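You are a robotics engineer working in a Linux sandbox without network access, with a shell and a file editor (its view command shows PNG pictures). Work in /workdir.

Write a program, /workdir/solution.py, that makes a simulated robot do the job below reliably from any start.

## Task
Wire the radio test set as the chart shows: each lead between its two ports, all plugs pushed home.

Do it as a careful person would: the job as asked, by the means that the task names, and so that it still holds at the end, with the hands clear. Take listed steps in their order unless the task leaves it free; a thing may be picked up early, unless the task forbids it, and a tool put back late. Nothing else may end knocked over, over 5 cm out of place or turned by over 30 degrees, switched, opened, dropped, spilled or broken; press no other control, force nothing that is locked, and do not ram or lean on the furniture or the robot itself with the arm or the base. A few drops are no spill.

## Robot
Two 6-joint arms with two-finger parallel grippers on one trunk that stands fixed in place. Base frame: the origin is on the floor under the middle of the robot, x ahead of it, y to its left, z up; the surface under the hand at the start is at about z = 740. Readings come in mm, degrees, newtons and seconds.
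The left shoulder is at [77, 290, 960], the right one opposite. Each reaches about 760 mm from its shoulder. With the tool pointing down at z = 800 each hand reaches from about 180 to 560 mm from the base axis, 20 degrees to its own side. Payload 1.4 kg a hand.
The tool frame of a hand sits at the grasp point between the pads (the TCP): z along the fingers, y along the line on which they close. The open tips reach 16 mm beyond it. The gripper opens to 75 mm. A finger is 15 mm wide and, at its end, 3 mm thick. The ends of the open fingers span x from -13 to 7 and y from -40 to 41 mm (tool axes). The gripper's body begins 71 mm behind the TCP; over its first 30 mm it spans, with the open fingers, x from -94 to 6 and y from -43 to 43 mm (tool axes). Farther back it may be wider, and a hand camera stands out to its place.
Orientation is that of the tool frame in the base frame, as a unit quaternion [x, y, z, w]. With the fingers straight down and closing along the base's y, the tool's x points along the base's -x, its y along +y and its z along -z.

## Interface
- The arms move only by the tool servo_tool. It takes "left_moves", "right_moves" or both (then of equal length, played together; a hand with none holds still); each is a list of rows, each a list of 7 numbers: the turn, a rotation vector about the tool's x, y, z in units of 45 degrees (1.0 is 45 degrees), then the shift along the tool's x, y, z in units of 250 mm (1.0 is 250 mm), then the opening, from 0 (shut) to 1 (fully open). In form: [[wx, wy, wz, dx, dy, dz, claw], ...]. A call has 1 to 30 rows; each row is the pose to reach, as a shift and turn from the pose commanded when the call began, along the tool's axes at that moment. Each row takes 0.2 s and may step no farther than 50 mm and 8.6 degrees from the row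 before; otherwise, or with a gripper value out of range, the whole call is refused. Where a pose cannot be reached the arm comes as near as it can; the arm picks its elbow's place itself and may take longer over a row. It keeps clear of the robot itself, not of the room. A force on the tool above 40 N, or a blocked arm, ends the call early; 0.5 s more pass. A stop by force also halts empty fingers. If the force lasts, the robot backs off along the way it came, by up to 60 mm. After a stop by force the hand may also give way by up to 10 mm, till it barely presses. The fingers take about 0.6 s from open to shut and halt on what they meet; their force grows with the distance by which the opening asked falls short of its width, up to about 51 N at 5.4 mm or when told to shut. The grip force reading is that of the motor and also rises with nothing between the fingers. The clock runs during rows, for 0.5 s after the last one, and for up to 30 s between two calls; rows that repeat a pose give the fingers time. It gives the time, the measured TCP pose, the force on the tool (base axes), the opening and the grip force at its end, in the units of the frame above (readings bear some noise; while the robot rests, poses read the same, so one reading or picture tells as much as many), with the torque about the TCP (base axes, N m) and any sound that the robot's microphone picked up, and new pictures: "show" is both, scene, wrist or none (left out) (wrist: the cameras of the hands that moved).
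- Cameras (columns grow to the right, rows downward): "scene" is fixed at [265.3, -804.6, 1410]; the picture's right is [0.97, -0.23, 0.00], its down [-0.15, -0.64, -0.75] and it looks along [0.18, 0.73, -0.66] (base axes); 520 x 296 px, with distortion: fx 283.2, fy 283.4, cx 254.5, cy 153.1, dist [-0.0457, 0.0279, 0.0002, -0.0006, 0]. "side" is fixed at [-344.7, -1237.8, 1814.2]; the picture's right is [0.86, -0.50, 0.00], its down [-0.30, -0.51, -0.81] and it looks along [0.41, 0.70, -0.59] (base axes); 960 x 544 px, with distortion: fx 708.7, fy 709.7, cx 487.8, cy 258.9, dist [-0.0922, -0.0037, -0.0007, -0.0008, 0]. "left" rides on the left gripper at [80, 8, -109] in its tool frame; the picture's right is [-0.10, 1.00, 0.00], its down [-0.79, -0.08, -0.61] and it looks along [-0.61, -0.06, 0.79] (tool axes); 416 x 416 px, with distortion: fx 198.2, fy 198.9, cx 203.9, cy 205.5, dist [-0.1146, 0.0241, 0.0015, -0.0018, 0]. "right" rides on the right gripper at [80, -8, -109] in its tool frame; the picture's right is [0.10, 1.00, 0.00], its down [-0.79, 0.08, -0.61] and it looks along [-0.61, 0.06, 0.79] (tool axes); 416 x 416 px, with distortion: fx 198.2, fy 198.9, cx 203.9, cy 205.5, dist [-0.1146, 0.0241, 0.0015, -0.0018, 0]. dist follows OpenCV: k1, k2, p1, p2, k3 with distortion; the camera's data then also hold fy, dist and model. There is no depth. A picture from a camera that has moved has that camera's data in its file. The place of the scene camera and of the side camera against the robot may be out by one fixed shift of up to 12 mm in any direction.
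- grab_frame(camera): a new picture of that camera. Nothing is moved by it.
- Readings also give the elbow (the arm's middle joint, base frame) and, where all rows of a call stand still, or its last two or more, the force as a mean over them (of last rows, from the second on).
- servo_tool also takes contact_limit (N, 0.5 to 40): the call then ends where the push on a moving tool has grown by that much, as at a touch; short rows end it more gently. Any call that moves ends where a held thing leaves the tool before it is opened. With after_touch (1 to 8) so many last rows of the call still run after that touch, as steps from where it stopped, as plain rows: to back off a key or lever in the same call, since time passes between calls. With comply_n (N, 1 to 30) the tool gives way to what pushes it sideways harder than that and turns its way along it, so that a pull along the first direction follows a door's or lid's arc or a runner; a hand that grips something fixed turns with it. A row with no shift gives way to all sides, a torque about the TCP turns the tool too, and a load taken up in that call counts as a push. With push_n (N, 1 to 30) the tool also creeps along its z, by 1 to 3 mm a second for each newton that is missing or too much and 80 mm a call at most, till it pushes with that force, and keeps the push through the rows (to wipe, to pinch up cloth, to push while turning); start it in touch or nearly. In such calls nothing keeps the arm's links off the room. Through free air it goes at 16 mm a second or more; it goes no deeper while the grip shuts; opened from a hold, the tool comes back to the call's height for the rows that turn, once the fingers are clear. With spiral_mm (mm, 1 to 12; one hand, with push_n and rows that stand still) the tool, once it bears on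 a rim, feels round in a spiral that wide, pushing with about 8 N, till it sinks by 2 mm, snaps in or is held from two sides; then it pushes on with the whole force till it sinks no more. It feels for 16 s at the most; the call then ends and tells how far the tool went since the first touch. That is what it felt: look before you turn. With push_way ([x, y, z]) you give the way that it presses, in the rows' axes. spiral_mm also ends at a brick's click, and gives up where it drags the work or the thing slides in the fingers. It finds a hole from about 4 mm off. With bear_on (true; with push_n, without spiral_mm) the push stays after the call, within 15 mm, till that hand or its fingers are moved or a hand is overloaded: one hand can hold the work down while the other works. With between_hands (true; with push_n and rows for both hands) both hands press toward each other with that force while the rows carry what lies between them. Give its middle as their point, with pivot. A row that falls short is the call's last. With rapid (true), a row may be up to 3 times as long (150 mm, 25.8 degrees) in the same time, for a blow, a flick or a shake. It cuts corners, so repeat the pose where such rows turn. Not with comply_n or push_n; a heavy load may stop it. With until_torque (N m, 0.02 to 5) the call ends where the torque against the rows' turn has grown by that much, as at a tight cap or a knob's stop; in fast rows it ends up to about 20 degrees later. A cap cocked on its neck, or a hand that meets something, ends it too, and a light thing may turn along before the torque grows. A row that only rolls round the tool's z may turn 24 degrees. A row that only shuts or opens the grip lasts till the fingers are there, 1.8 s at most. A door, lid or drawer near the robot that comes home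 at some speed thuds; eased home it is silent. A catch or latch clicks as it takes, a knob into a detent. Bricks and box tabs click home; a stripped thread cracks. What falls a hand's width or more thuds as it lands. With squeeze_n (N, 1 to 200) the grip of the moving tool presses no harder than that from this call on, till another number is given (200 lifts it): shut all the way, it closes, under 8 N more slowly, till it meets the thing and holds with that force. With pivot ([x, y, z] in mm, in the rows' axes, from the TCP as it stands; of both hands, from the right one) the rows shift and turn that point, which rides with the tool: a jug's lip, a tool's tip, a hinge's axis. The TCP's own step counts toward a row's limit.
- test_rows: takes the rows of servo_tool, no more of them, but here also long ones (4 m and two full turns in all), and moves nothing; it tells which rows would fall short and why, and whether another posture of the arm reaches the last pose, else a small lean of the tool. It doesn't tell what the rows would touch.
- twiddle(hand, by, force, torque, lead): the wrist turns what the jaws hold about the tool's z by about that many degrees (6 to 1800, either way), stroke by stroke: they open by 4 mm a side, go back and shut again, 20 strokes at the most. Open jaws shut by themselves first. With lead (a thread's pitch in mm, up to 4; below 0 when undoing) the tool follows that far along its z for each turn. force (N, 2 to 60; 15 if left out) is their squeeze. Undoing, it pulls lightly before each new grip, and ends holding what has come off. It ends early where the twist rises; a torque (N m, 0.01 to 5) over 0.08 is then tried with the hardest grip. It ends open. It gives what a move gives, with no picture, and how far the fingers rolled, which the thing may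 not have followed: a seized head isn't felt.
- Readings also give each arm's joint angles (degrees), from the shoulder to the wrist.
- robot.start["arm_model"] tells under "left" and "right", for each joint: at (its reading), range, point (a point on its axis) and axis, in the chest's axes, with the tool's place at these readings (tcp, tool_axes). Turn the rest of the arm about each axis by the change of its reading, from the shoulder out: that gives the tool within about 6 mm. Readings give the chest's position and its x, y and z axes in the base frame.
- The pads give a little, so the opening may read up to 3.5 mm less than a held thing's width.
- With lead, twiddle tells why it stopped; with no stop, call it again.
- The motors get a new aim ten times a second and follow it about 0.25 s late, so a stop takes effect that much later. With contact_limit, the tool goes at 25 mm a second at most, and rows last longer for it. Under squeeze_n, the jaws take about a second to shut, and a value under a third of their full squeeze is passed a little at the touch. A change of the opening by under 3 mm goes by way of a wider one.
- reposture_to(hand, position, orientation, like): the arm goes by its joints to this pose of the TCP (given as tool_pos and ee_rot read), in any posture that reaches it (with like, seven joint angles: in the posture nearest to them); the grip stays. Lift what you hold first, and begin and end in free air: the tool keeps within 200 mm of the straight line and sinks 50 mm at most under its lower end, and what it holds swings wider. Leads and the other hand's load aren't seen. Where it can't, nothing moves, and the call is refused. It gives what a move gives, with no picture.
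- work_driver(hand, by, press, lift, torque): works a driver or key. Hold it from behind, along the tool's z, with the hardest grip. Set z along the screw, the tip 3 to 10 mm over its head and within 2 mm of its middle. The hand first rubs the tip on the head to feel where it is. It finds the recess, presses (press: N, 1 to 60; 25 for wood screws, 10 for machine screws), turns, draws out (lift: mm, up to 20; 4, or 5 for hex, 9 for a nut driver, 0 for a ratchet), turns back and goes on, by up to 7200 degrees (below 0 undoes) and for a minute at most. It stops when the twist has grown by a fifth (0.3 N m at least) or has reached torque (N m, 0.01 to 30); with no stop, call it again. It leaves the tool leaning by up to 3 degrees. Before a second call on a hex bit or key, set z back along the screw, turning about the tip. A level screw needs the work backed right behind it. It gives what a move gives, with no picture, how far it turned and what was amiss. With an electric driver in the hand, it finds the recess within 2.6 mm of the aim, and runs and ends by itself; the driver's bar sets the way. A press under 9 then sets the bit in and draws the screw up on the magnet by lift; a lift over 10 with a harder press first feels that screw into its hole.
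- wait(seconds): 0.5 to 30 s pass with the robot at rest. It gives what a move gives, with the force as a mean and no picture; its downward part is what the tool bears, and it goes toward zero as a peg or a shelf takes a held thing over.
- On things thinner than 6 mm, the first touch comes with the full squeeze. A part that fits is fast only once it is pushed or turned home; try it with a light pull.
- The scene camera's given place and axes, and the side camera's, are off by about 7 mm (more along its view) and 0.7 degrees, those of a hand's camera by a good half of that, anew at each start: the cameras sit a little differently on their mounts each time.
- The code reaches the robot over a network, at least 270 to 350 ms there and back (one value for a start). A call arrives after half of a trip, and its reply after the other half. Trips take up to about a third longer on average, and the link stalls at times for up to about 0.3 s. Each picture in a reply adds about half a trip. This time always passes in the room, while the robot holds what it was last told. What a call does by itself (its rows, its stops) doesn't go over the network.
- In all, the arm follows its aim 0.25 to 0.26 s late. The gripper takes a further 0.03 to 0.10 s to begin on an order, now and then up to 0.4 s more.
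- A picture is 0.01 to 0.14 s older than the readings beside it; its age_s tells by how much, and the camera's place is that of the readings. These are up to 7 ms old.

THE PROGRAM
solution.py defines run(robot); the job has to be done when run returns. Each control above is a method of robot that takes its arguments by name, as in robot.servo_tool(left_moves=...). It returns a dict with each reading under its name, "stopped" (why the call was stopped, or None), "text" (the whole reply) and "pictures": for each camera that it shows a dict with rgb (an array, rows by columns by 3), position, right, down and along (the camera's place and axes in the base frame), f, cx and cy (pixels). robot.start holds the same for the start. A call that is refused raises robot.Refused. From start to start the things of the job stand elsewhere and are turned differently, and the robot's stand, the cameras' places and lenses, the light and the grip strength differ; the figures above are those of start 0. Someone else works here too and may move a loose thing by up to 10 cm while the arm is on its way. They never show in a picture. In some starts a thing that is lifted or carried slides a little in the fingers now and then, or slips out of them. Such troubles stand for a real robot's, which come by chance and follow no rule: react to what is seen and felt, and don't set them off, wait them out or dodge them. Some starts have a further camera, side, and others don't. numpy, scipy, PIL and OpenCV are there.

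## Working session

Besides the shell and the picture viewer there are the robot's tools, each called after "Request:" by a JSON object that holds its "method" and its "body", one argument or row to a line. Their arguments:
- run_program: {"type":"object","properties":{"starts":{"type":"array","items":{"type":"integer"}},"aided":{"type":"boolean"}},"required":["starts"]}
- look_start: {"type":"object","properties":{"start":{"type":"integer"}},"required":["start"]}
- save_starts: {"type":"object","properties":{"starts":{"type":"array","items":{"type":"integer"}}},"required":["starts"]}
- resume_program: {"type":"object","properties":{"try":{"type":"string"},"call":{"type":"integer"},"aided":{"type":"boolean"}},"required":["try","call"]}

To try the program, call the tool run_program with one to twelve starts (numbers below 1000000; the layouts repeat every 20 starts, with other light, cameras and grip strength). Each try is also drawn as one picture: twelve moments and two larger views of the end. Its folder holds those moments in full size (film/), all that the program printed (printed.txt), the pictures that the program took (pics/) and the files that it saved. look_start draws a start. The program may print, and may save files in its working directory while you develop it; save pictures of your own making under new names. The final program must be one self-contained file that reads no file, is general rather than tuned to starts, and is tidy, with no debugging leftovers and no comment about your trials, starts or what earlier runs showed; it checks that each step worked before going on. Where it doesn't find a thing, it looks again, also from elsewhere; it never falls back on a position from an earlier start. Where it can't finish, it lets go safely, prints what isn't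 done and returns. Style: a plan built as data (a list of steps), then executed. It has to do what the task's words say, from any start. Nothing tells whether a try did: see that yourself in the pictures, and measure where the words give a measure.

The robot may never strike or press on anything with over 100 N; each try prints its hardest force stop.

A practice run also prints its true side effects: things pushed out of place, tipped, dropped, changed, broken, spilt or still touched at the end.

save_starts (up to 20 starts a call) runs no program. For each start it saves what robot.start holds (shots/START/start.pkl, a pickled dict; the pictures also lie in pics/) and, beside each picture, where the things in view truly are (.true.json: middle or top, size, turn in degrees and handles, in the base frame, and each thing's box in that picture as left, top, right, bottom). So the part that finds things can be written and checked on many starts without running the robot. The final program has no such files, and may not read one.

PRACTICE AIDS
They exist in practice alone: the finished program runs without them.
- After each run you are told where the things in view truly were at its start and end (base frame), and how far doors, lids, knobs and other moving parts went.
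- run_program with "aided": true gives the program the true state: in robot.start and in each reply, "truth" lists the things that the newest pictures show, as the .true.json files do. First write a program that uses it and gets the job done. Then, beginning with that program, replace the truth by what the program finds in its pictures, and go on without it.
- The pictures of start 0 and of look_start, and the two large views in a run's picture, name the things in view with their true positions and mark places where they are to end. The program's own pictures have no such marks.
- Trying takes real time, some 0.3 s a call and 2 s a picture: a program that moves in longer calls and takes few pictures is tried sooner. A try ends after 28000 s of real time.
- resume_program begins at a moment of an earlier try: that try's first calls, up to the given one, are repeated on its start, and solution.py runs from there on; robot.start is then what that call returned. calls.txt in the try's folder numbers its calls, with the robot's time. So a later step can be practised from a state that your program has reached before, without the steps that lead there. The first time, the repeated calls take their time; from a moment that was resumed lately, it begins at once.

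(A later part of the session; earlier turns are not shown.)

```bash
cd /workdir && sed -n 276,300p src/4_job.py; echo ......; sed -n 560,710p src/4_job.py
```

```text
                choices.append((cost, arm, grip, None))
            elif arm:
                places = places or self.clear_places(around, colour, port, plugging, coming)
                ways = [(cost + more + self.hindrance(around, grip, place), place) for more, place in places]
                for total, place in sorted(ways, key=lambda way: way[0]):
                    if self.can_carry(arm, grip, around.plug, place):
                        choices.append((total, arm, grip, place))
                        break
        return min(choices, key=lambda choice: choice[0], default=None)

    def clear_places(self, around, colour, port, plugging, coming):
        """Places near by, with their costs, where a plug would come to lie free and handy for plugging in."""
        plug, target = around.plug, self.scene.port(port)
        tether = [self.scene.port(end) for end in CHART[colour] if end in self.scene.plugged]
        anchor = carry(around.cable[-1], (10 * len(around.cable) - 80, 0, 0))
        turn = wrapped(heading(target) - heading(plug))
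        # A plug that is taken from within a lead's bow to a port beyond it winds its own cable round that lead.
        foreign = [lead for lead in (*coming, *self.strung()) if lead != colour and not self.encloses([lead], target)]
        places = []
        for shift, share in product(grid(6) * 18, (0, 1, 1.5) if abs(turn) > 25 else (0,)):
            place = pose(plug[:3, 3] + (*shift, 0), heading(plug) + np.clip(share * turn, -130, 130))
            pull = place[:2, 3] - anchor[:2]
            spring = wrapped(np.degrees(np.arctan2(pull[1], pull[0])) - heading(place))
            rest = place @ pose(yaw=np.clip(spring, -SPRING, SPRING))
            if (self.scene.room(place[None, :3, 3])[0] < 55 or place[0, 3] < 290
......
        return (-plug[0, 3], abs(heading(plug))) if fit > .4 and abs(plug[1, 3]) < 7 else None

    def open_port(self, view, port):
        name, label = port
        hole = (0, UNITS[name].offset(label), PORT_HEIGHT)
        return any(np.allclose(point, hole) for _, point, _ in find_marks(view, name, self.scene.face(name), 3))

    def inspect(self):
        """Look at all ports. A plug that stands out or askew is pushed in again; one that is gone is to be done anew.

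        Tells whether all was found in order.
        """
        scene = self.scene
        popped, scene.popped = scene.popped, False
        due = {port: colour for colour, ports in CHART.items() for port in ports}
        standing, empty = {}, set()
        groups = [(name, unit.ports[k:k + 3]) for name, unit in UNITS.items() for k in range(0, len(unit.ports), 3)]
        for name, labels in sorted(groups, key=lambda group: scene.port((group[0], group[1][1]))[1, 3]):
            for shift in ((-42, 0, 0), (-70, 45, 0), (-70, -45, 0)):
                ports = [(name, label) for label in labels if (name, label) not in {*standing, *empty}]
                view = ports and self.look_down(carry(scene.port((name, labels[1])), shift))
                for port in ports if view else ():
                    if self.open_port(view, port):
                        empty.add(port)
                    elif (found := self.seated(view, due[port], port)) is not None:
                        standing[port] = found
        if popped:
            self.pressed.clear()
        self.proud = [port for port, (out, _) in standing.items() if out > 3.5]
        doubtful = [port for port, (out, askew) in standing.items() if port in self.proud or port not in scene.plugged
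                    or (port not in self.pressed and (out > 1.2 or askew > 4.5))]
        scene.plugged = set(standing) if popped else (scene.plugged - empty) | set(standing)
        for port in doubtful:
            self.pressed.add(port)
            self.press(due[port], port, standing[port][0])
        return not (doubtful or self.open_ports())

    def press(self, colour, port, out):
        """Take a plug where it sticks in its port and push."""
        shape = SHAPES[colour]
        home = shape.tip - shape.shoulder

        def goal(depth, tilt=0.0):
            return self.seat(colour, port) @ pose((depth - home, 0, 0), 0, tilt) @ WORK

        for arm in self.arms_at(colour, port)[:1]:
            arm.claw = JAW
            self.travel(arm, hover(goal(home - out)), show="wrist")
            arm.look()
            arm.settle(shifted(goal(home - out), (0, 0, 15)), FINGERTIP, (3, 1.5, 4), 12)
            arm.settle(goal(home - out), FINGERTIP, (2, 1.2, 1.5))
            arm.grip(0)
            note(arm, "PRESS", colour, port, arm.opening, arm.miss(goal(home - out), FINGERTIP))  # dev
            if arm.opening > 9:
                self.push_home(arm, goal, shape, home - out, 0, PUSHES if port in self.proud else PUSHES[:1])
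            self.let_go(arm)

    # -- the plan

    def bow(self, colour):
        """The line, from left to right, in which a lead hangs once it is plugged in."""
        a, b = (self.scene.port(port)[:2, 3] for port in CHART[colour])
        angle = np.linspace(0, np.pi, 30)[:, None]
        return (a + b) / 2 + (a - b) / 2 * np.cos(angle) + np.abs(np.sin(angle)) ** .7 * (-137, 0)

    def overhang(self, leads, plug):
        """How nearly any of some leads will hang over a plug: from 0 to 1."""
        distances = [np.linalg.norm(self.bow(colour) - carry(plug, (4, 0, 0))[:2], axis=1).min() for colour in leads]
        return np.exp(-(min(distances, default=np.inf) / 33) ** 2)

    def encloses(self, leads, frame):
        """Whether a place lies within the bow of any of some leads."""
        x, y = frame[:2, 3]
        return any(np.interp(y, bow[::-1, 1], bow[::-1, 0], np.inf, np.inf) < x for bow in map(self.bow, leads))

    def strung(self):
        return [colour for colour, ports in CHART.items() if self.scene.plugged & set(ports)]

    def open_ports(self):
        return [(colour, port) for colour, ports in CHART.items() for port in ports if port not in self.scene.plugged]

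    def awaited(self, colour):
        """A lead's open ports in the order of work, each with where its plug should lie by then, if that is known."""
        plugs = {port: self.pick_out(colour, port) for port in CHART[colour] if port not in self.scene.plugged}
        if len(self.loose[colour]) < 2:
            return plugs
        # Begin with the end that drags the other one least astray.
        outward = {port: sign * (self.scene.port(port)[1, 3] - plugs[port][1, 3]) for sign, port in zip((1, -1), plugs)}
        first, second = sorted(plugs, key=outward.get, reverse=bool(min(outward.values()) < -40))
        end, trailing = self.scene.port(first), plugs[second]
        if gap(end, trailing) > LEAD_REACH:
            trailing = shifted(trailing, (end - trailing)[:3, 3] * (1 - LEAD_REACH / gap(end, trailing)))
        return {first: plugs[first], second: trailing}

    def wiring_plan(self):
        """The steps for the open ports, in the order in which the leads are least in each other's way."""
        leads = {colour: self.awaited(colour) for colour, _ in self.open_ports()}
        trouble = {(first, later): self.crowding[first, later]
                   + sum(self.overhang([first], plug) for plug in leads[later].values() if plug is not None)
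                   for first, later in permutations(leads, 2)}
        order = min(permutations(leads), key=lambda order: sum(map(trouble.get, combinations(order, 2))))
        steps = []
        for k, colour in enumerate(order):
            steps += [("clear", order[later], order[k:later]) for later in range(k + 1, len(order))]
            # An end that failed gets another go before further leads are hung over it.
            steps += [("connect", colour, port) for port in [*leads[colour], *leads[colour]][:3]]
        return steps + [("inspect",)]

    def execute(self, plan):
        """Carry out the steps, and give those that failed."""
        failed = []
        for step in plan:
            step[0] == "clear" or (step[0] == "connect" and step[2] in self.scene.plugged) or note(None, "==", *step)  # dev
            if not getattr(self, step[0])(*step[1:]):
                note(None, "FAILED", *step)  # dev
                failed.append(step)
        return failed

    def release(self, side):
        """Leave whatever a hand still holds on the mat."""
        arm = self.arms[side]
        if arm.claw == 0:
            back = shifted(arm.tool, (-40, 0, 0))
            arm.move(back, shifted(back, (0, 0, MAT_Z + 20 - back[2, 3])), pace=10, touch=True)
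            self.let_go(arm)
        return arm.opening > 9


SURVEY = [("survey", "left"), ("survey", "right")]
WITHDRAW = [("release", "left"), ("release", "right"), ("park", "left"), ("park", "right")]


def run(robot):
    job = Job(robot)
    try:
        job.execute(job.execute(SURVEY))
        if len(job.scene.found) == len(UNITS):
            job.execute([("take_stock",)])
            for _ in range(ROUNDS):
                if not job.execute(job.wiring_plan()):
                    break
    except robot.Refused as refusal:
        print("The robot refused a move:", refusal)
    for step in job.execute(WITHDRAW):
        print("Not done:", *step)
    for colour, (unit, label) in job.open_ports():
        print(f"Not done: the {colour} lead is not in the {unit}'s port {label}.")
    for unit, label in job.proud:
        print(f"Not done: the plug in the {unit}'s port {label} was last seen standing out.")
    if not job.open_ports() and not job.proud:
        print("All six leads are plugged in.")
```

```bash
cd /workdir && cat src/1_model.py
```

```text
"""Wire the radio test set: pick up each plug and push it home in its port.

The arms' readings are some millimetres and degrees out, so the hand cameras lead the work.
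The lettering and the ports on the three units tell where a hand really is, and a plug is
located, on the mat, in the fingers or in its port, by fitting its outline to a picture.
Lengths are in mm. A pose is a 4 x 4 matrix; a plug's x points to its tip and its z up.
"""
from collections import Counter
from dataclasses import dataclass
from itertools import combinations, permutations, product

import cv2
import numpy as np
from scipy.spatial.transform import Rotation

# ------------------------------------------------------------------ the job

CHART = {
    "yellow": (("analyser", "LAN"), ("switch", "LAN")),
    "red": (("analyser", "TX"), ("switch", "A")),
    "blue": (("analyser", "RX"), ("switch", "B")),
    "orange": (("switch", "C"), ("chamber", "MAIN")),
    "white": (("switch", "D"), ("chamber", "AUX")),
    "black": (("switch", "DC"), ("chamber", "DC")),
}

# ------------------------------------------------------------------ what the things look like

MAT_Z = 740.0
PORT_HEIGHT, LABEL_HEIGHT, LETTER_HEIGHT = 31.0, 53.3, 11.4


@dataclass(frozen=True)
class Unit:
    width: float
    height: float
    ink: int            # 1: light lettering on a dark face, -1: the other way round
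    pitch: float
    ports: tuple        # from left to right
    beside: float       # roughly how far to the left of the switch unit it stands
    fittings: tuple = ()    # boxes that stand out from the face

    def offset(self, port):
        """How far to the left of the face's middle a port lies."""
        return ((len(self.ports) - 1) / 2 - self.ports.index(port)) * self.pitch


UNITS = {
    "switch": Unit(330, 68, -1, 52, ("LAN", "A", "B", "C", "D", "DC"), 0),
    "analyser": Unit(210, 128, 1, 55, ("LAN", "TX", "RX"), 320),
    "chamber": Unit(210, 130, -1, 55, ("MAIN", "AUX", "DC"), -320,
                    (((-8, 55, 72), (0, 75, 104)), ((-8, -75, 72), (0, -55, 104)))),
}


def arc(x, y, rx, ry, start, end):
    angle = np.radians(np.linspace(start, end, 9))
    return list(zip(x + rx * np.cos(angle), y + ry * np.sin(angle)))


GLYPHS = {  # advance and strokes, in letter heights
    "A": (1.05, [[(.14, 0), (.52, 1), (.9, 0)], [(.27, .33), (.77, .33)]]),
    "B": (1.05, [[(.2, 0), (.2, 1)], [(.2, .92), *arc(.6, .72, .22, .2, 90, -90), (.2, .52),
                                      *arc(.62, .3, .26, .22, 90, -90), (.2, .08)]]),
    "C": (1.05, [arc(.55, .5, .39, .43, 35, 325)]),
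    "D": (1.05, [[(.2, 0), (.2, 1)], [(.2, .92), *arc(.5, .5, .38, .42, 90, -90), (.2, .08)]]),
    "I": (0.40, [[(.2, 0), (.2, 1)]]),
    "L": (0.89, [[(.2, 1), (.2, .08), (.85, .08)]]),
    "M": (1.21, [[(.19, 0), (.2, 1), (.605, .05), (1.01, 1), (1.02, 0)]]),
    "N": (1.05, [[(.19, 0), (.2, 1), (.85, 0), (.86, 1)]]),
    "R": (1.05, [[(.2, 0), (.2, 1)], [(.2, .92), *arc(.6, .69, .26, .23, 90, -90), (.2, .46)],
                 [(.58, .46), (.89, 0)]]),
    "T": (0.89, [[(.02, .92), (.87, .92)], [(.445, .92), (.445, 0)]]),
    "U": (1.05, [[(.19, 1), *arc(.52, .38, .33, .31, 180, 360), (.85, 1)]]),
    "X": (0.97, [[(.13, 0), (.82, 1)], [(.15, 1), (.84, 0)]]),
}


def ring(x, radius, corners=12):
    angle = np.arange(corners) * 2 * np.pi / corners
    return np.c_[np.full(corners, x), radius * np.cos(angle), radius * np.sin(angle)]


def oblong(x, width, height, bevel=1.0):
    return np.array([[x, a * (width / 2 - c), b * (height / 2 - bevel + c)]
                     for a in (-1, 1) for b in (-1, 1) for c in (0, bevel)])


@dataclass(frozen=True)
class Shape:
    """A plug as convex solids about the middle of its body."""
    body: np.ndarray
    boot: np.ndarray
    nose: np.ndarray
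    shoulder: float     # x of the part that comes up against the port
    tilt: float         # how far the nose is raised while the tip feels for the port

    @property
    def tip(self):
        return self.nose[:, 0].max()


HEX = Shape(np.vstack([ring(12.5, 8, 6), ring(-9.9, 8, 6), ring(-12.5, 5.6, 6)]),
            np.vstack([ring(-12.5, 4.6), ring(-21.8, 2.8)]), np.vstack([ring(12.5, 4.5), ring(25.2, 3)]), 16.7, 9)
LAN = Shape(np.vstack([oblong(14, 16, 14, 1.5), oblong(-13, 16, 14, 1.5), oblong(-14, 14, 12)]),
            np.vstack([ring(-14, 4.4), ring(-22.3, 3.1)]), np.vstack([oblong(14, 12, 8), oblong(27, 12, 8)]), 14.5, 4)
POWER = Shape(np.vstack([oblong(13, 15, 14, 1.5), oblong(-12, 15, 14, 1.5), oblong(-13, 13, 12)]),
              np.vstack([ring(-13, 4.4), ring(-21.5, 3.0)]), np.vstack([ring(13, 3), ring(25, 3)]), 14.4, 9)
SHAPES = dict(red=HEX, blue=HEX, orange=HEX, white=HEX, yellow=LAN, black=POWER)
PLUG_Z = MAT_Z + 7

COLOURS = {  # colour when the mat has its own, and the range of brightness it comes in
    "red": ((186, 52, 48), .55, 1.3),
    "blue": ((50, 94, 172), .55, 1.3),
    "orange": ((206, 128, 44), .6, 1.25),
    "yellow": ((216, 194, 43), .5, 1.25),
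    "white": ((212, 213, 211), .7, 1.3),
    "black": ((50, 52, 52), .2, 1.6),
    "mat": ((109, 163, 139), .65, 1.3),
    "beige": ((196, 181, 161), .6, 1.2),
}
GREYS = ("black", "white")

# One finger, with y counted outwards from its pad, and the gripper's body (tool axes).
FINGER = np.array([(6, 0, 16), (6, 3, 16), (-6, 0, 16), (-6, 2, 16), (-48, 0, -30), (-88, 0, -50),
                   (-88, 8, -58), (6, 0, -62), (6, 24, -58), (-15, 24, -62)], float)
FINGERTIP_EDGE = np.array([(-28.5, 0, -14), (-6, 0, 16), (6, 0, 16), (6, 2.7, 16), (6, 5.2, 2)])
PALM = np.array([(x, y, z) for x in (-50, 8) for y in (-46, 46) for z in (-64, -160)], float)


def edges(corners):
    """Points along all the lines between some corners."""
    corners = np.array(corners, float)
    pairs = [(a, b) for k, a in enumerate(corners) for b in corners[:k]]
    return np.vstack([np.linspace(a, b, 7) for a, b in pairs])


def box(xs, ys, zs):
    return [(x, y, z) for x in xs for y in ys for z in zs]


JAW = 26.0      # the opening with which plugs are taken
FINGER_BULK = np.vstack([FINGER, (-60, 22, -33), (-88, 24, -48)])
HAND = np.vstack([*[edges((FINGER_BULK + [0, JAW / 2, 0]) * [1, side, 1]) for side in (1, -1)],
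                  edges(box((-94, 6), (-43, 43), (-71, -101))),
                  edges(box((-80, -10), (-35, 35), (-101, -240))),
                  edges(box((6, 80), (-30, 30), (-100, -125)) + box((99,), (-30, 30), (-121,)))])

# ------------------------------------------------------------------ poses


def pose(position=(0, 0, 0), yaw=0.0, pitch=0.0, roll=0.0):
    """Angles in degrees: yaw to the left, pitch with the nose up."""
    result = np.eye(4)
    if yaw or pitch or roll:
        result[:3, :3] = Rotation.from_euler("ZYX", [yaw, -pitch, roll], degrees=True).as_matrix()
    result[:3, 3] = position
    return result


def hand_pose(position=(0, 0, 0), yaw=0.0, lean=0.0):
    """The tool with its fingers leaning forward from straight down."""
    return pose(position, yaw, lean) @ np.diag([-1.0, 1, -1, 1])


def nudge(twist):
    """The pose made of a shift and a rotation vector."""
    result = np.eye(4)
    result[:3, :3] = cv2.Rodrigues(np.array(twist[3:], float))[0]
    result[:3, 3] = twist[:3]
    return result


def twist_of(frame):
    return np.r_[frame[:3, 3], Rotation.from_matrix(frame[:3, :3]).as_rotvec()]


def inverse(frame):
    result = np.eye(4)
    result[:3, :3] = frame[:3, :3].T
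    result[:3, 3] = -frame[:3, 3] @ frame[:3, :3]
    return result


def carry(frame, points):
    return np.asarray(points, float) @ frame[:3, :3].T + frame[:3, 3]


def shifted(frame, shift):
    return pose(shift) @ frame


def heading(frame):
    return np.degrees(np.arctan2(frame[1, 0], frame[0, 0]))


def wrapped(angle):
    return (angle + 180) % 360 - 180


def gap(a, b):
    return np.linalg.norm(a[:3, 3] - b[:3, 3])


def slopes(function, at, step):
    """The value of a vector function and its derivatives."""
    value = function(at)
    return value, np.stack([(function(at + d) - value) / d.sum() for d in np.eye(len(at)) * step], -1)


TWIST_STEP = np.r_[[1e-2] * 3, [1e-4] * 3]
```

```bash
cd /workdir && cat src/2_vision.py
```

```text
# ------------------------------------------------------------------ pictures


def camera_pose(picture):
    result = pose(picture["position"])
    axes = np.array([picture["right"], picture["down"], picture["along"]], float).T
    result[:3, :3] = Rotation.from_matrix(axes).as_matrix()
    return result


def sample(image, pixels):
    return cv2.remap(image, pixels.astype(np.float32), None, cv2.INTER_LINEAR, borderMode=cv2.BORDER_REPLICATE)


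def widen(mask, radius):
    size = 2 * round(radius) + 1
    return cv2.dilate(mask.astype(np.float32), cv2.getStructuringElement(cv2.MORPH_ELLIPSE, (size, size)))


class View:
    """A picture of a hand camera, with its colours set right by the mat."""

    def __init__(self, picture):
        self.pose = camera_pose(picture)
        self.focal = np.array([picture["f"], picture["fy"]])
        self.centre = np.array([picture["cx"], picture["cy"]])
        self.dist = np.array(picture["dist"], float)
        rgb = picture["rgb"].astype(np.float32)
        self.gray = cv2.cvtColor(rgb, cv2.COLOR_RGB2GRAY)
        red, green, blue = rgb.transpose(2, 0, 1)
        mat = rgb[(green > 1.15 * red) & (green > blue) & (green < 1.6 * blue) & (green > 70)]
        gain = COLOURS["mat"][0] / np.median(mat, axis=0) if len(mat) > 3000 else np.ones(3)
        self.rgb = rgb * gain.astype(np.float32)
        self.hand = self.units = self.misfit = None

    def project(self, points, camera=None):
        local = carry(inverse(self.pose if camera is None else camera), points)
        flat = local[..., :2] / np.maximum(local[..., 2:], 1e-3)
        flat *= np.minimum(1, 2.2 / (np.linalg.norm(flat, axis=-1, keepdims=True) + 1e-9))
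        x, y = flat[..., 0], flat[..., 1]
        k1, k2, p1, p2, k3 = self.dist
        r = x * x + y * y
        bend = 1 + r * (k1 + r * (k2 + r * k3))
        return self.centre + self.focal * np.stack([x * bend + 2 * p1 * x * y + p2 * (r + 2 * x * x),
                                                    y * bend + p1 * (r + 2 * y * y) + 2 * p2 * x * y], -1)

    def on_level(self, pixels, z):
        """The points at height z that these pixels show (far away where they show none)."""
        flat = cv2.undistortPoints(((pixels - self.centre) / self.focal).reshape(-1, 1, 2), np.eye(3), self.dist)
        rays = np.c_[flat[:, 0], np.ones(len(flat))] @ self.pose[:3, :3].T
        return self.pose[:3, 3] + rays * ((z - self.pose[2, 3]) / np.minimum(rays[:, 2], -1e-4))[:, None]

    def inside(self, pixels, margin):
        return ((pixels > margin) & (pixels < np.array(self.gray.shape[::-1]) - 1 - margin)).all(-1)

    def shows(self, points, margin=4):
        """Which points lie in the picture and not behind the hand."""
        pixels = self.project(points)
        return self.inside(pixels, margin) & (sample(self.hand, pixels[None])[0] < .1)

    def dots(self, points):
        return (self.project(np.array(points)) * 16).round().astype(np.int32)

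    def silhouette(self, solids):
        """The pixels that some convex solids cover."""
        mask = np.zeros(self.gray.shape, np.float32)
        for solid in solids:
            solid = solid[carry(inverse(self.pose), solid)[:, 2] > 5]
            if len(solid):
                cv2.fillConvexPoly(mask, cv2.convexHull(self.dots(solid)), 1.0, shift=4)
        return mask

    def mark_hand(self, tool, opening):
        solids = PALM, *[(FINGER + [0, opening / 2, 0]) * [1, side, 1] for side in (1, -1)]
        self.hand = widen(self.silhouette([carry(self.pose @ tool, solid) for solid in solids]), 1.5)

    def in_the_open(self, colour):
        """The likeness to a colour, where neither the hand nor a unit could be taken for it."""
        hidden = np.maximum(self.hand, self.units) if colour in GREYS else self.hand
        return self.likeness(colour) * (1 - hidden)

    def lead(self, colour):
        """The pixels that show a lead. Faint ones count where they join sure ones."""
        likeness = self.in_the_open(colour)
        sure = cv2.erode(likeness, np.ones((2, 2))) > .65
        for _ in range(0 if colour in GREYS else 12):
            sure = widen(sure, 1) * (likeness > .4)
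        return widen(sure, 1)

    def compare(self, colour, dim, bright):
        """How light each pixel would be for this colour, and by how much it differs from it."""
        rgb = np.array(COLOURS[colour][0], np.float32)
        shade = np.clip(self.rgb @ rgb / (rgb @ rgb), dim, bright)
        return shade, np.linalg.norm(self.rgb - shade[..., None] * rgb, axis=-1)

    def sort_colours(self, light=None):
        """Compare the pixels with all colours, allowing for the shadows that the mat shows."""
        if light is None:
            shade, misfit = self.compare("mat", .2, 1)
            plain = (misfit < 2 + 14 * shade).astype(np.float32)
            light = (cv2.GaussianBlur(shade * plain, (0, 0), 5) + .02) / (cv2.GaussianBlur(plain, (0, 0), 5) + .02)
        self.misfit = {name: self.compare(name, dim * light, bright)[1] + 3 for name, (_, dim, bright) in COLOURS.items()}

    def likeness(self, colour):
        """For each pixel, from 0 to 1, how surely it has this colour."""
        if self.misfit is None:
            self.sort_colours()
        own = self.misfit[colour]
        other = np.min([misfit for name, misfit in self.misfit.items() if name != colour], axis=0)
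        return other ** 2 / (other ** 2 + own ** 2) * np.clip(2 - own / 40, 0, 1)


def peak_offset(before, at, after):
    """Where the top of the parabola through three samples lies."""
    return np.clip(.5 * (before - after) / np.minimum(before - 2 * at + after, -1e-6), -1, 1)


def find_edges(image, likeness, pixels, normals, reach):
    """Along each outward normal: how far it is to the edge of the thing, and how clear that is."""
    along = np.arange(-reach - 2, reach + 2.01, .5)
    lines = pixels[:, None] + normals[:, None] * along[:, None]
    colours, like = sample(image, lines), sample(likeness, lines)
    step = np.linalg.norm(colours[:, 5:-1] - colours[:, 1:-5], axis=2)
    drop = np.clip(like[:, :-6] - like[:, 6:], 0, 1)
    along = along[3:-3]
    row = np.arange(len(pixels))
    best = (step * drop * np.exp(-.5 * (along / (reach + .5)) ** 2))[:, 1:-1].argmax(1) + 1
    offset = along[best] + .5 * peak_offset(step[row, best - 1], step[row, best], step[row, best + 1])
    return offset, np.minimum(step[row, best] / 50, 1) * drop[row, best]


def fit_edges(pixels_at, spread, normals, offsets, clearness, start):
    """The twist, a priori zero within spread, that lays the model's points on the edges found."""
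    pixels, slope = slopes(pixels_at, start, TWIST_STEP)
    slope = np.einsum("ni,nij->nj", normals, slope)
    change = np.zeros(6)
    for tolerance in (2.0, 1.0, .5, .5):
        weight = clearness / (1 + ((offsets - slope @ change) / tolerance) ** 2) ** 2 / .6 ** 2
        knowledge = (slope.T * weight) @ slope + np.diag(spread ** -2.0)
        change = np.linalg.solve(knowledge, (slope.T * weight) @ offsets - start / spread ** 2)
    return start + change


def grid(reach):
    return np.stack(np.meshgrid(*[np.arange(-reach, reach + 1.0)] * 2), -1).reshape(-1, 2)


def best_shift(likeness, pixels, normals, reach):
    """The shift of an outline that best parts a colour from the rest, and how well it does."""
    shifts = grid(reach)
    inner, outer = (sample(likeness, pixels + depth * normals + shifts[:, None]) for depth in (-1.3, 1.5))
    scores = (inner - outer).mean(1)
    return shifts[scores.argmax()], scores.max()


# ------------------------------------------------------------------ the fingers in the picture


def find_tool(views, nominal, opening):
    """The tool's pose in the camera's frame, from pictures with the fingers at one opening."""
    view = views[0]
    image = np.mean([each.rgb for each in views], axis=0)
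    darkness = np.clip(1.5 - image.mean(2) / 100, 0, 1)
    stops = np.concatenate([k + (np.arange(n) + .5) / n for k, n in enumerate((14, 7, 3, 14))])

    def contour(stops):
        points = np.stack([np.interp(stops, range(5), axis) for axis in FINGERTIP_EDGE.T], -1)
        return np.vstack([(points + [0, opening / 2, 0]) * [1, side, 1] for side in (1, -1)])

    def pixels_at(twist, points=contour(stops)):
        return view.project(carry(nudge(twist) @ nominal, points), np.eye(4))

    def outline_at(twist):
        pixels = pixels_at(twist)
        normals = (pixels_at(twist, contour(stops + .01)) - pixels)[:, ::-1] * [1, -1]
        for finger in np.split(np.arange(len(pixels)), 2):
            normals[finger] *= np.sign(((pixels[finger] - pixels[finger].mean(0)) * normals[finger]).sum())
        return pixels, normals / np.linalg.norm(normals, axis=1, keepdims=True)

    trials = [(best_shift(darkness, *outline_at([0, 0, depth, 0, 0, 0]), 16), depth) for depth in range(-20, 21, 2)]
    (shift, _), depth = max(trials, key=lambda trial: trial[0][1])
    twist = np.r_[shift * (nominal[2, 3] + 12 + depth) / view.focal, depth, 0, 0, 0]
    for _ in range(4):
        pixels, normals = outline_at(twist)
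        twist = fit_edges(pixels_at, np.r_[5, 5, 10, .003, .003, .007], normals,
                          *find_edges(image, darkness, pixels, normals, 2), twist)
    return nudge(twist) @ nominal


# ------------------------------------------------------------------ the units' faces

FACE_TOP = 72   # the strip of a face that is drawn reaches this high


def letter_height(port):
    return LETTER_HEIGHT * (.92 if port == "MAIN" else 1)


def label_width(port):
    return letter_height(port) * sum(GLYPHS[letter][0] for letter in port)


def draw_face(unit):
    """Lettering and ports as lighter or darker than the face, at 2 pixels a millimetre."""
    letters, holes = np.zeros((2, FACE_TOP * 4, unit.width * 4), np.uint8)

    def dots(points):
        return np.round(((np.array(points) * [1, -1] + [unit.width / 2, FACE_TOP]) * 4 - .5) * 16).astype(np.int32)

    for port in unit.ports:
        middle, size = -unit.offset(port), letter_height(port)
        left = middle - label_width(port) / 2
        label = np.zeros_like(letters)
        for letter in port:
            advance, strokes = GLYPHS[letter]
            strokes = [dots(np.array(stroke) * size + [left, LABEL_HEIGHT - size / 2]) for stroke in strokes]
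            cv2.polylines(label, strokes, False, 255, round(.72 * size) - 1, cv2.LINE_AA, 4)
            left += size * advance
        rows = slice(*(round((FACE_TOP - LABEL_HEIGHT + side * size / 2) * 4) for side in (-1, 1)))
        letters[rows] |= label[rows]
        hole = [(-6.5, -4.7), (6.5, -4.7), (6.5, 4.7), (-6.5, 4.7)] if port == "LAN" else ring(0, 3.6, 16)[:, 1:]
        cv2.fillPoly(holes, [dots(np.array(hole) + [middle, PORT_HEIGHT])], 255, cv2.LINE_AA, 4)
    letters, holes = letters / np.float32(255), holes / np.float32(255)
    if unit.ink > 0:
        rims = cv2.dilate(holes, cv2.getStructuringElement(cv2.MORPH_ELLIPSE, (5, 5)))
        holes = .45 * cv2.erode(holes, np.ones((3, 3))) - .3 * rims
    return cv2.resize(unit.ink * letters - holes, None, fx=.5, fy=.5, interpolation=cv2.INTER_AREA)


FACES = {name: draw_face(unit) for name, unit in UNITS.items()}


def face_pose(place):
    """The frame at the foot of a face's middle, x into the unit, from its x, y and yaw."""
    return pose((place[0], place[1], MAT_Z), place[2])


def on_face(left, up):
    return np.stack([0 * left, left, up], -1)


def search_face(view, name, xs, y, span, tilts):
    """Look widely for a unit: the match, its place, and two marks as (name, point, pixel)."""
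    unit = UNITS[name]
    ink = np.log(cv2.GaussianBlur(view.gray, (0, 0), .6) + 25) * unit.ink
    ink = np.minimum(cv2.morphologyEx(ink, cv2.MORPH_TOPHAT, np.ones((11, 11), np.uint8)), .6)
    ink = cv2.GaussianBlur(ink * (1 - view.hand), (0, 0), 1)
    drawn = cv2.GaussianBlur(np.maximum(FACES[name] * unit.ink, 0), (0, 0), 4)
    drawn = cv2.resize(drawn, None, fx=.25, fy=.25, interpolation=cv2.INTER_AREA)[4:26, 6:-6]
    rows, columns = drawn.shape
    left, up = np.meshgrid(np.arange(columns + span - 1, -columns - span, -2.0), np.arange(61, -62, -2.0))
    best = (0, None, [])
    for x in xs:
        for yaw in range(-15, 16, 6):
            for tilt in tilts:
                points = carry(pose((x, y, MAT_Z + 42), yaw, 0, tilt), on_face(left, up))
                pixels = view.project(points)
                matches = cv2.matchTemplate(sample(ink, pixels), drawn, cv2.TM_CCOEFF_NORMED)
                _, match, _, (j, i) = cv2.minMaxLoc(matches)
                if match > best[0]:
                    marks = [(name, np.array([0, columns - 1 - 2 * k, LABEL_HEIGHT - .3]), pixels[i + 5, j + k])
                             for k in (columns // 4, 3 * columns // 4)]
                    best = (match, [*points[i:i + rows, j:j + columns].mean((0, 1))[:2], yaw], marks)
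    return best


def find_marks(view, name, face, reach):
    """The labels and open ports of a unit near where they are expected, as (name, point, pixel)."""
    unit = UNITS[name]
    marks = []
    for port in unit.ports:
        for up, wide, high in ((LABEL_HEIGHT, label_width(port) / 2 + 3, 9),
                               (PORT_HEIGHT, 10 if port == "LAN" else 7.5, 7.5)):
            point = np.array([0, unit.offset(port), up])
            corners = point + np.array([[0, a * (wide - 3), b * (high - 3)] for a in (-1, 0, 1) for b in (-1, 1)])
            pixels = view.project(carry(face, point + np.array([[0, 0, 0], [0, 1, 0], [0, 0, 1]])))
            scale = np.linalg.norm(pixels[1:] - pixels[0], axis=1)
            if scale.min() < .3 or not view.shows(carry(face, corners)).all():
                continue
            j0, j1 = (round((unit.width / 2 - point[1] + side * wide) * 2) for side in (-1, 1))
            i0, i1 = (round((FACE_TOP - up + side * high) * 2) for side in (-1, 1))
            drawn = cv2.GaussianBlur(FACES[name], (0, 0), 1.6 / scale[0], sigmaY=1.6 / scale[1])[i0:i1, j0:j1]
            r = 2 * reach
            left, height = np.meshgrid(unit.width / 2 - (np.arange(j0 - r, j1 + r) + .5) / 2,
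                                       FACE_TOP - (np.arange(i0 - r, i1 + r) + .5) / 2)
            seen = sample(view.gray, view.project(carry(face, on_face(left, height))))
            matches = cv2.matchTemplate(seen, drawn, cv2.TM_CCOEFF_NORMED)
            _, match, _, (j, i) = cv2.minMaxLoc(matches)
            if match > .78 and 0 < min(i, j) and max(i, j) < 2 * r:
                off = [0, j + peak_offset(*matches[i, j - 1:j + 2]) - r, i + peak_offset(*matches[i - 1:i + 2, j]) - r]
                marks.append((name, point, view.project(carry(face, point - np.array(off) / 2))))
    return marks


# ------------------------------------------------------------------ plugs


def outline(view, shape, plug):
    """Points on a plug that lie on its outline, with their pixels and outward normals."""
    stub = np.vstack([ring(shape.boot[:, 0].min(), 2.3), ring(shape.boot[:, 0].min() - 5, 3.5)])
    hulls = []
    for solid in (shape.body, shape.boot, stub):
        pixels = view.project(carry(plug, solid))
        order = cv2.convexHull(pixels.astype(np.float32), returnPoints=False).ravel()
        order = np.r_[order, order[0]]
        sides = np.diff(pixels[order], axis=0)
        lengths = np.linalg.norm(sides, axis=1) + 1e-9
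        hulls.append((solid[order], pixels[order], lengths, sides[:, ::-1] * [1, -1] / lengths[:, None]))
    parts = []
    for k, (corners, pixels, lengths, normals) in enumerate(hulls[:2]):
        ends = np.r_[0, np.cumsum(lengths)]
        stops = np.arange(.5, ends[-1], 1.0)
        both = np.stack([np.interp(stops, ends, axis) for axis in np.c_[corners, pixels].T], -1)
        both = np.c_[both, normals[np.searchsorted(ends, stops) - 1]]
        for _, other, _, outward in hulls[:k] + hulls[k + 1:]:
            beyond = (((both[:, 3:5] + both[:, 5:])[:, None] - other[:-1]) * outward).sum(-1).max(1)
            both = both[beyond > .3]
        parts.append(both)
    return np.split(np.vstack(parts), [3, 5], axis=1)


def fit_plug(view, colour, guess, spread, reach=3, held=False):
    """A plug's pose near a guess (spread: mm and degrees in its own axes) and how well it fits."""
    shape, likeness = SHAPES[colour], view.likeness(colour)
    spread = np.r_[spread[:3], np.radians(spread[3:])]

    def visible(twist):
        points, pixels, normals = outline(view, shape, guess @ nudge(twist))
        keep = view.inside(pixels, 3)
        if not held or colour == "black":
            keep &= sample(view.hand, (pixels + 2 * normals)[None])[0] < .1
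        return points[keep], pixels[keep], normals[keep], keep.mean()

    twist = np.zeros(6)
    for turn in range(5):
        points, pixels, normals, share = visible(twist)
        if share < (.2 if held else .5):
            return guess, 0.0
        if turn == 0:
            shift, _ = best_shift(likeness, pixels, normals, reach)
            edges = normals @ shift, np.ones(len(points))
        else:
            edges = find_edges(view.rgb, likeness, pixels, normals, 2)
        twist = fit_edges(lambda t: view.project(carry(guess @ nudge(t), points)), spread, normals, *edges, twist)
    return guess @ nudge(twist), best_shift(likeness, pixels, normals, 0)[1]


ON_MAT = (15, 15, 1.0, 8, 4, 15)    # how freely a plug lying on the mat is fitted


def trace_cable(view, likeness, shape, plug):
    """Frames along a plug's cable, 10 mm apart, as far as it is seen."""
    frames = [plug @ pose((shape.boot[:, 0].min(), 0, -1))]
    turns = np.arange(-40, 41, 5)
    for _ in range(6):
        ways = [frames[-1] @ pose(yaw=turn) for turn in turns]
        pixels = view.project(np.array([carry(way, [(-x, 0, -1) for x in (4, 7, 10, 13)]) for way in ways]))
        scores = sample(likeness, pixels).mean(1) - np.abs(turns) / 400
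        if scores.max() < .3:
            break
        frames.append(ways[scores.argmax()] @ pose((-10, 0, -1 if len(frames) < 4 else 0)))
    return frames


def find_plugs(view, colour, on_mat):
    """The plugs of a colour that lie on the mat, as (pose, fit)."""
    shape, likeness, mat = SHAPES[colour], view.in_the_open(colour), view.likeness("mat")
    thickness = cv2.distanceTransform((likeness > .4).astype(np.uint8), cv2.DIST_L2, 5)
    thickness = cv2.GaussianBlur(thickness, (0, 0), 1)
    pixels = np.argwhere((thickness == cv2.dilate(thickness, np.ones((7, 7)))) & (thickness > 1.8))[:, ::-1]
    if not len(pixels):
        return []
    places = view.on_level(pixels.astype(float), PLUG_Z)
    ranges = np.linalg.norm(places - view.pose[:3, 3], axis=1)
    radii = thickness[pixels[:, 1], pixels[:, 0]] * carry(inverse(view.pose), places)[:, 2] / view.focal[0]
    found = []
    for place in places[(ranges < 430) & (radii > 3.2) & (radii < 13) & on_mat(places)]:
        ground = sample(mat, view.project(place + ring(0, 28, 24)[:, ::-1])[None]).mean()
        if ground < .2 or any(np.linalg.norm(plug[:3, 3] - place) < 12 for plug, _ in found):
            continue
        trials = []
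        for yaw in range(-180, 180, 15):
            _, edge, normals = outline(view, shape, pose(place, yaw))
            shift, fit = best_shift(likeness, edge, normals, 5)
            trials.append((fit, yaw, view.project(place) + shift))
        best = max(trials, key=lambda trial: trial[0])
        if best[0] < .3:
            continue
        reverse = max((trial for trial in trials if np.cos(np.radians(trial[1] - best[1])) < -.8), key=lambda t: t[0])
        ways = [fit_plug(view, colour, pose(view.on_level(middle, PLUG_Z)[0], yaw), ON_MAT, 1)
                for _, yaw, middle in (best, reverse)]
        plug, fit = max(ways, key=lambda way: way[1] + .04 * len(trace_cable(view, likeness, shape, way[0])))
        if fit > .33 and all(gap(plug, other) > 12 for other, _ in found):
            found.append((plug, fit))
    return found


def find_cable(view, colour):
    """Frames along a lead's cable, were it on the mat, each with the share of clutter round it."""
    own = view.lead(colour)
    clutter = cv2.GaussianBlur((view.likeness("mat") < .35) * (1 - widen(own, 1)), (0, 0), 7)
    pixels = np.argwhere(own * view.in_the_open(colour) > .5)[:, ::-1].astype(float)
    points = view.on_level(pixels, MAT_Z + 2.3) if len(pixels) else []
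    found = []
    for pixel, point in zip(pixels[::5], points[::5]):
        near = points[np.linalg.norm(points - point, axis=1) < 14, :2]
        if len(near) > 15 and np.linalg.norm(point - view.pose[:3, 3]) < 350:
            (across, along), axes = np.linalg.eigh(np.cov(near.T))
            frame = pose((*near.mean(0), PLUG_Z), np.degrees(np.arctan2(axes[1, 1], axes[0, 1])))
            if across < 5 and along > 45 and all(gap(frame, other) > 10 for other, _ in found):
                found.append((frame, sample(clutter, pixel[None, None])[0, 0]))
    return found


class Surroundings:
    """What lies about a loose plug, as seen from above, with the leads that hang from ports."""

    def __init__(self, view, colour, plug, strung=()):
        self.view, self.plug = view, plug
        shape, own = SHAPES[colour], view.in_the_open(colour)
        scale = view.focal[0] / carry(inverse(view.pose), plug[:3, 3])[2]
        self.cable = trace_cable(view, own, shape, plug)
        body = view.silhouette([carry(plug, solid) for solid in (shape.body, shape.boot)])
        nose = widen(view.silhouette([carry(plug, shape.nose)]), 1)
        lead = np.maximum(body, nose)
        spine = view.dots([plug[:3, 3], *[frame[:3, 3] for frame in self.cable]])
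        cv2.polylines(lead, [spine], False, 1.0, max(1, round(4.5 * scale)), shift=4)
        self.leads = {other: view.lead(other) * (1 - widen(lead if other in GREYS else nose, 1))
                      for other in CHART if other != colour}
        things = (view.likeness("mat") < .35) * (1 - np.max([widen(lead, 1), view.hand, view.units], axis=0))
        things = cv2.morphologyEx(things, cv2.MORPH_OPEN, np.ones((2, 2)))
        self.low = np.max([things, *self.leads.values()], axis=0)
        self.foreign = self.low * (1 - widen(own > .5, 1))
        thick = cv2.distanceTransform(things.astype(np.uint8), cv2.DIST_L2, 5) > 5.5 * scale
        across = np.max(list(self.leads.values()), axis=0) * cv2.erode(body, np.ones((5, 5)))
        self.tall = self.low * np.maximum(widen(thick, 8 * scale), widen(across, 20 * scale))
        self.hanging = np.max([0 * things, *[self.leads[other] for other in strung if other != colour]], axis=0)
        nameless = self.foreign * (1 - np.max(list(self.leads.values()), axis=0))
        for _ in range(15):
            self.hanging = np.maximum(self.hanging, widen(self.hanging, 1) * nameless)
        self.low, self.tall = self.low * (1 - self.hanging), self.tall * (1 - self.hanging)

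    def area(self, things, frame, back, front, width, *heights):
        """How many square millimetres of a rectangle are taken by things, on average over some heights."""
        xs, ys = np.meshgrid(np.arange(back, front + .1, 1.5), np.linspace(-width / 2, width / 2, int(width / 1.5)))
        flat = carry(frame, np.stack([xs, ys, 0 * xs], -1).reshape(-1, 3))
        points = np.vstack([flat * [1, 1, 0] + [0, 0, MAT_Z + height] for height in heights])
        return 2.25 * sample(things, self.view.project(points)[None]).sum() / len(heights)

    def hung(self, frame, back, front, width):
        """The same for the leads that hang from ports, at the height to which they sag there."""
        height = np.interp(self.view.arm.scene.room(frame[None, :3, 3])[0], (40, 110, 140), (30, 12, 8))
        return self.area(self.hanging, frame, back, front, width, height - 6, height + 6)

    def unseen(self, frame):
        """The share of a plug's place that the picture doesn't show."""
        return 1 - self.view.shows(carry(frame, box((-30, 0, 25), (-18, 0, 18), (0,)))).mean()
```

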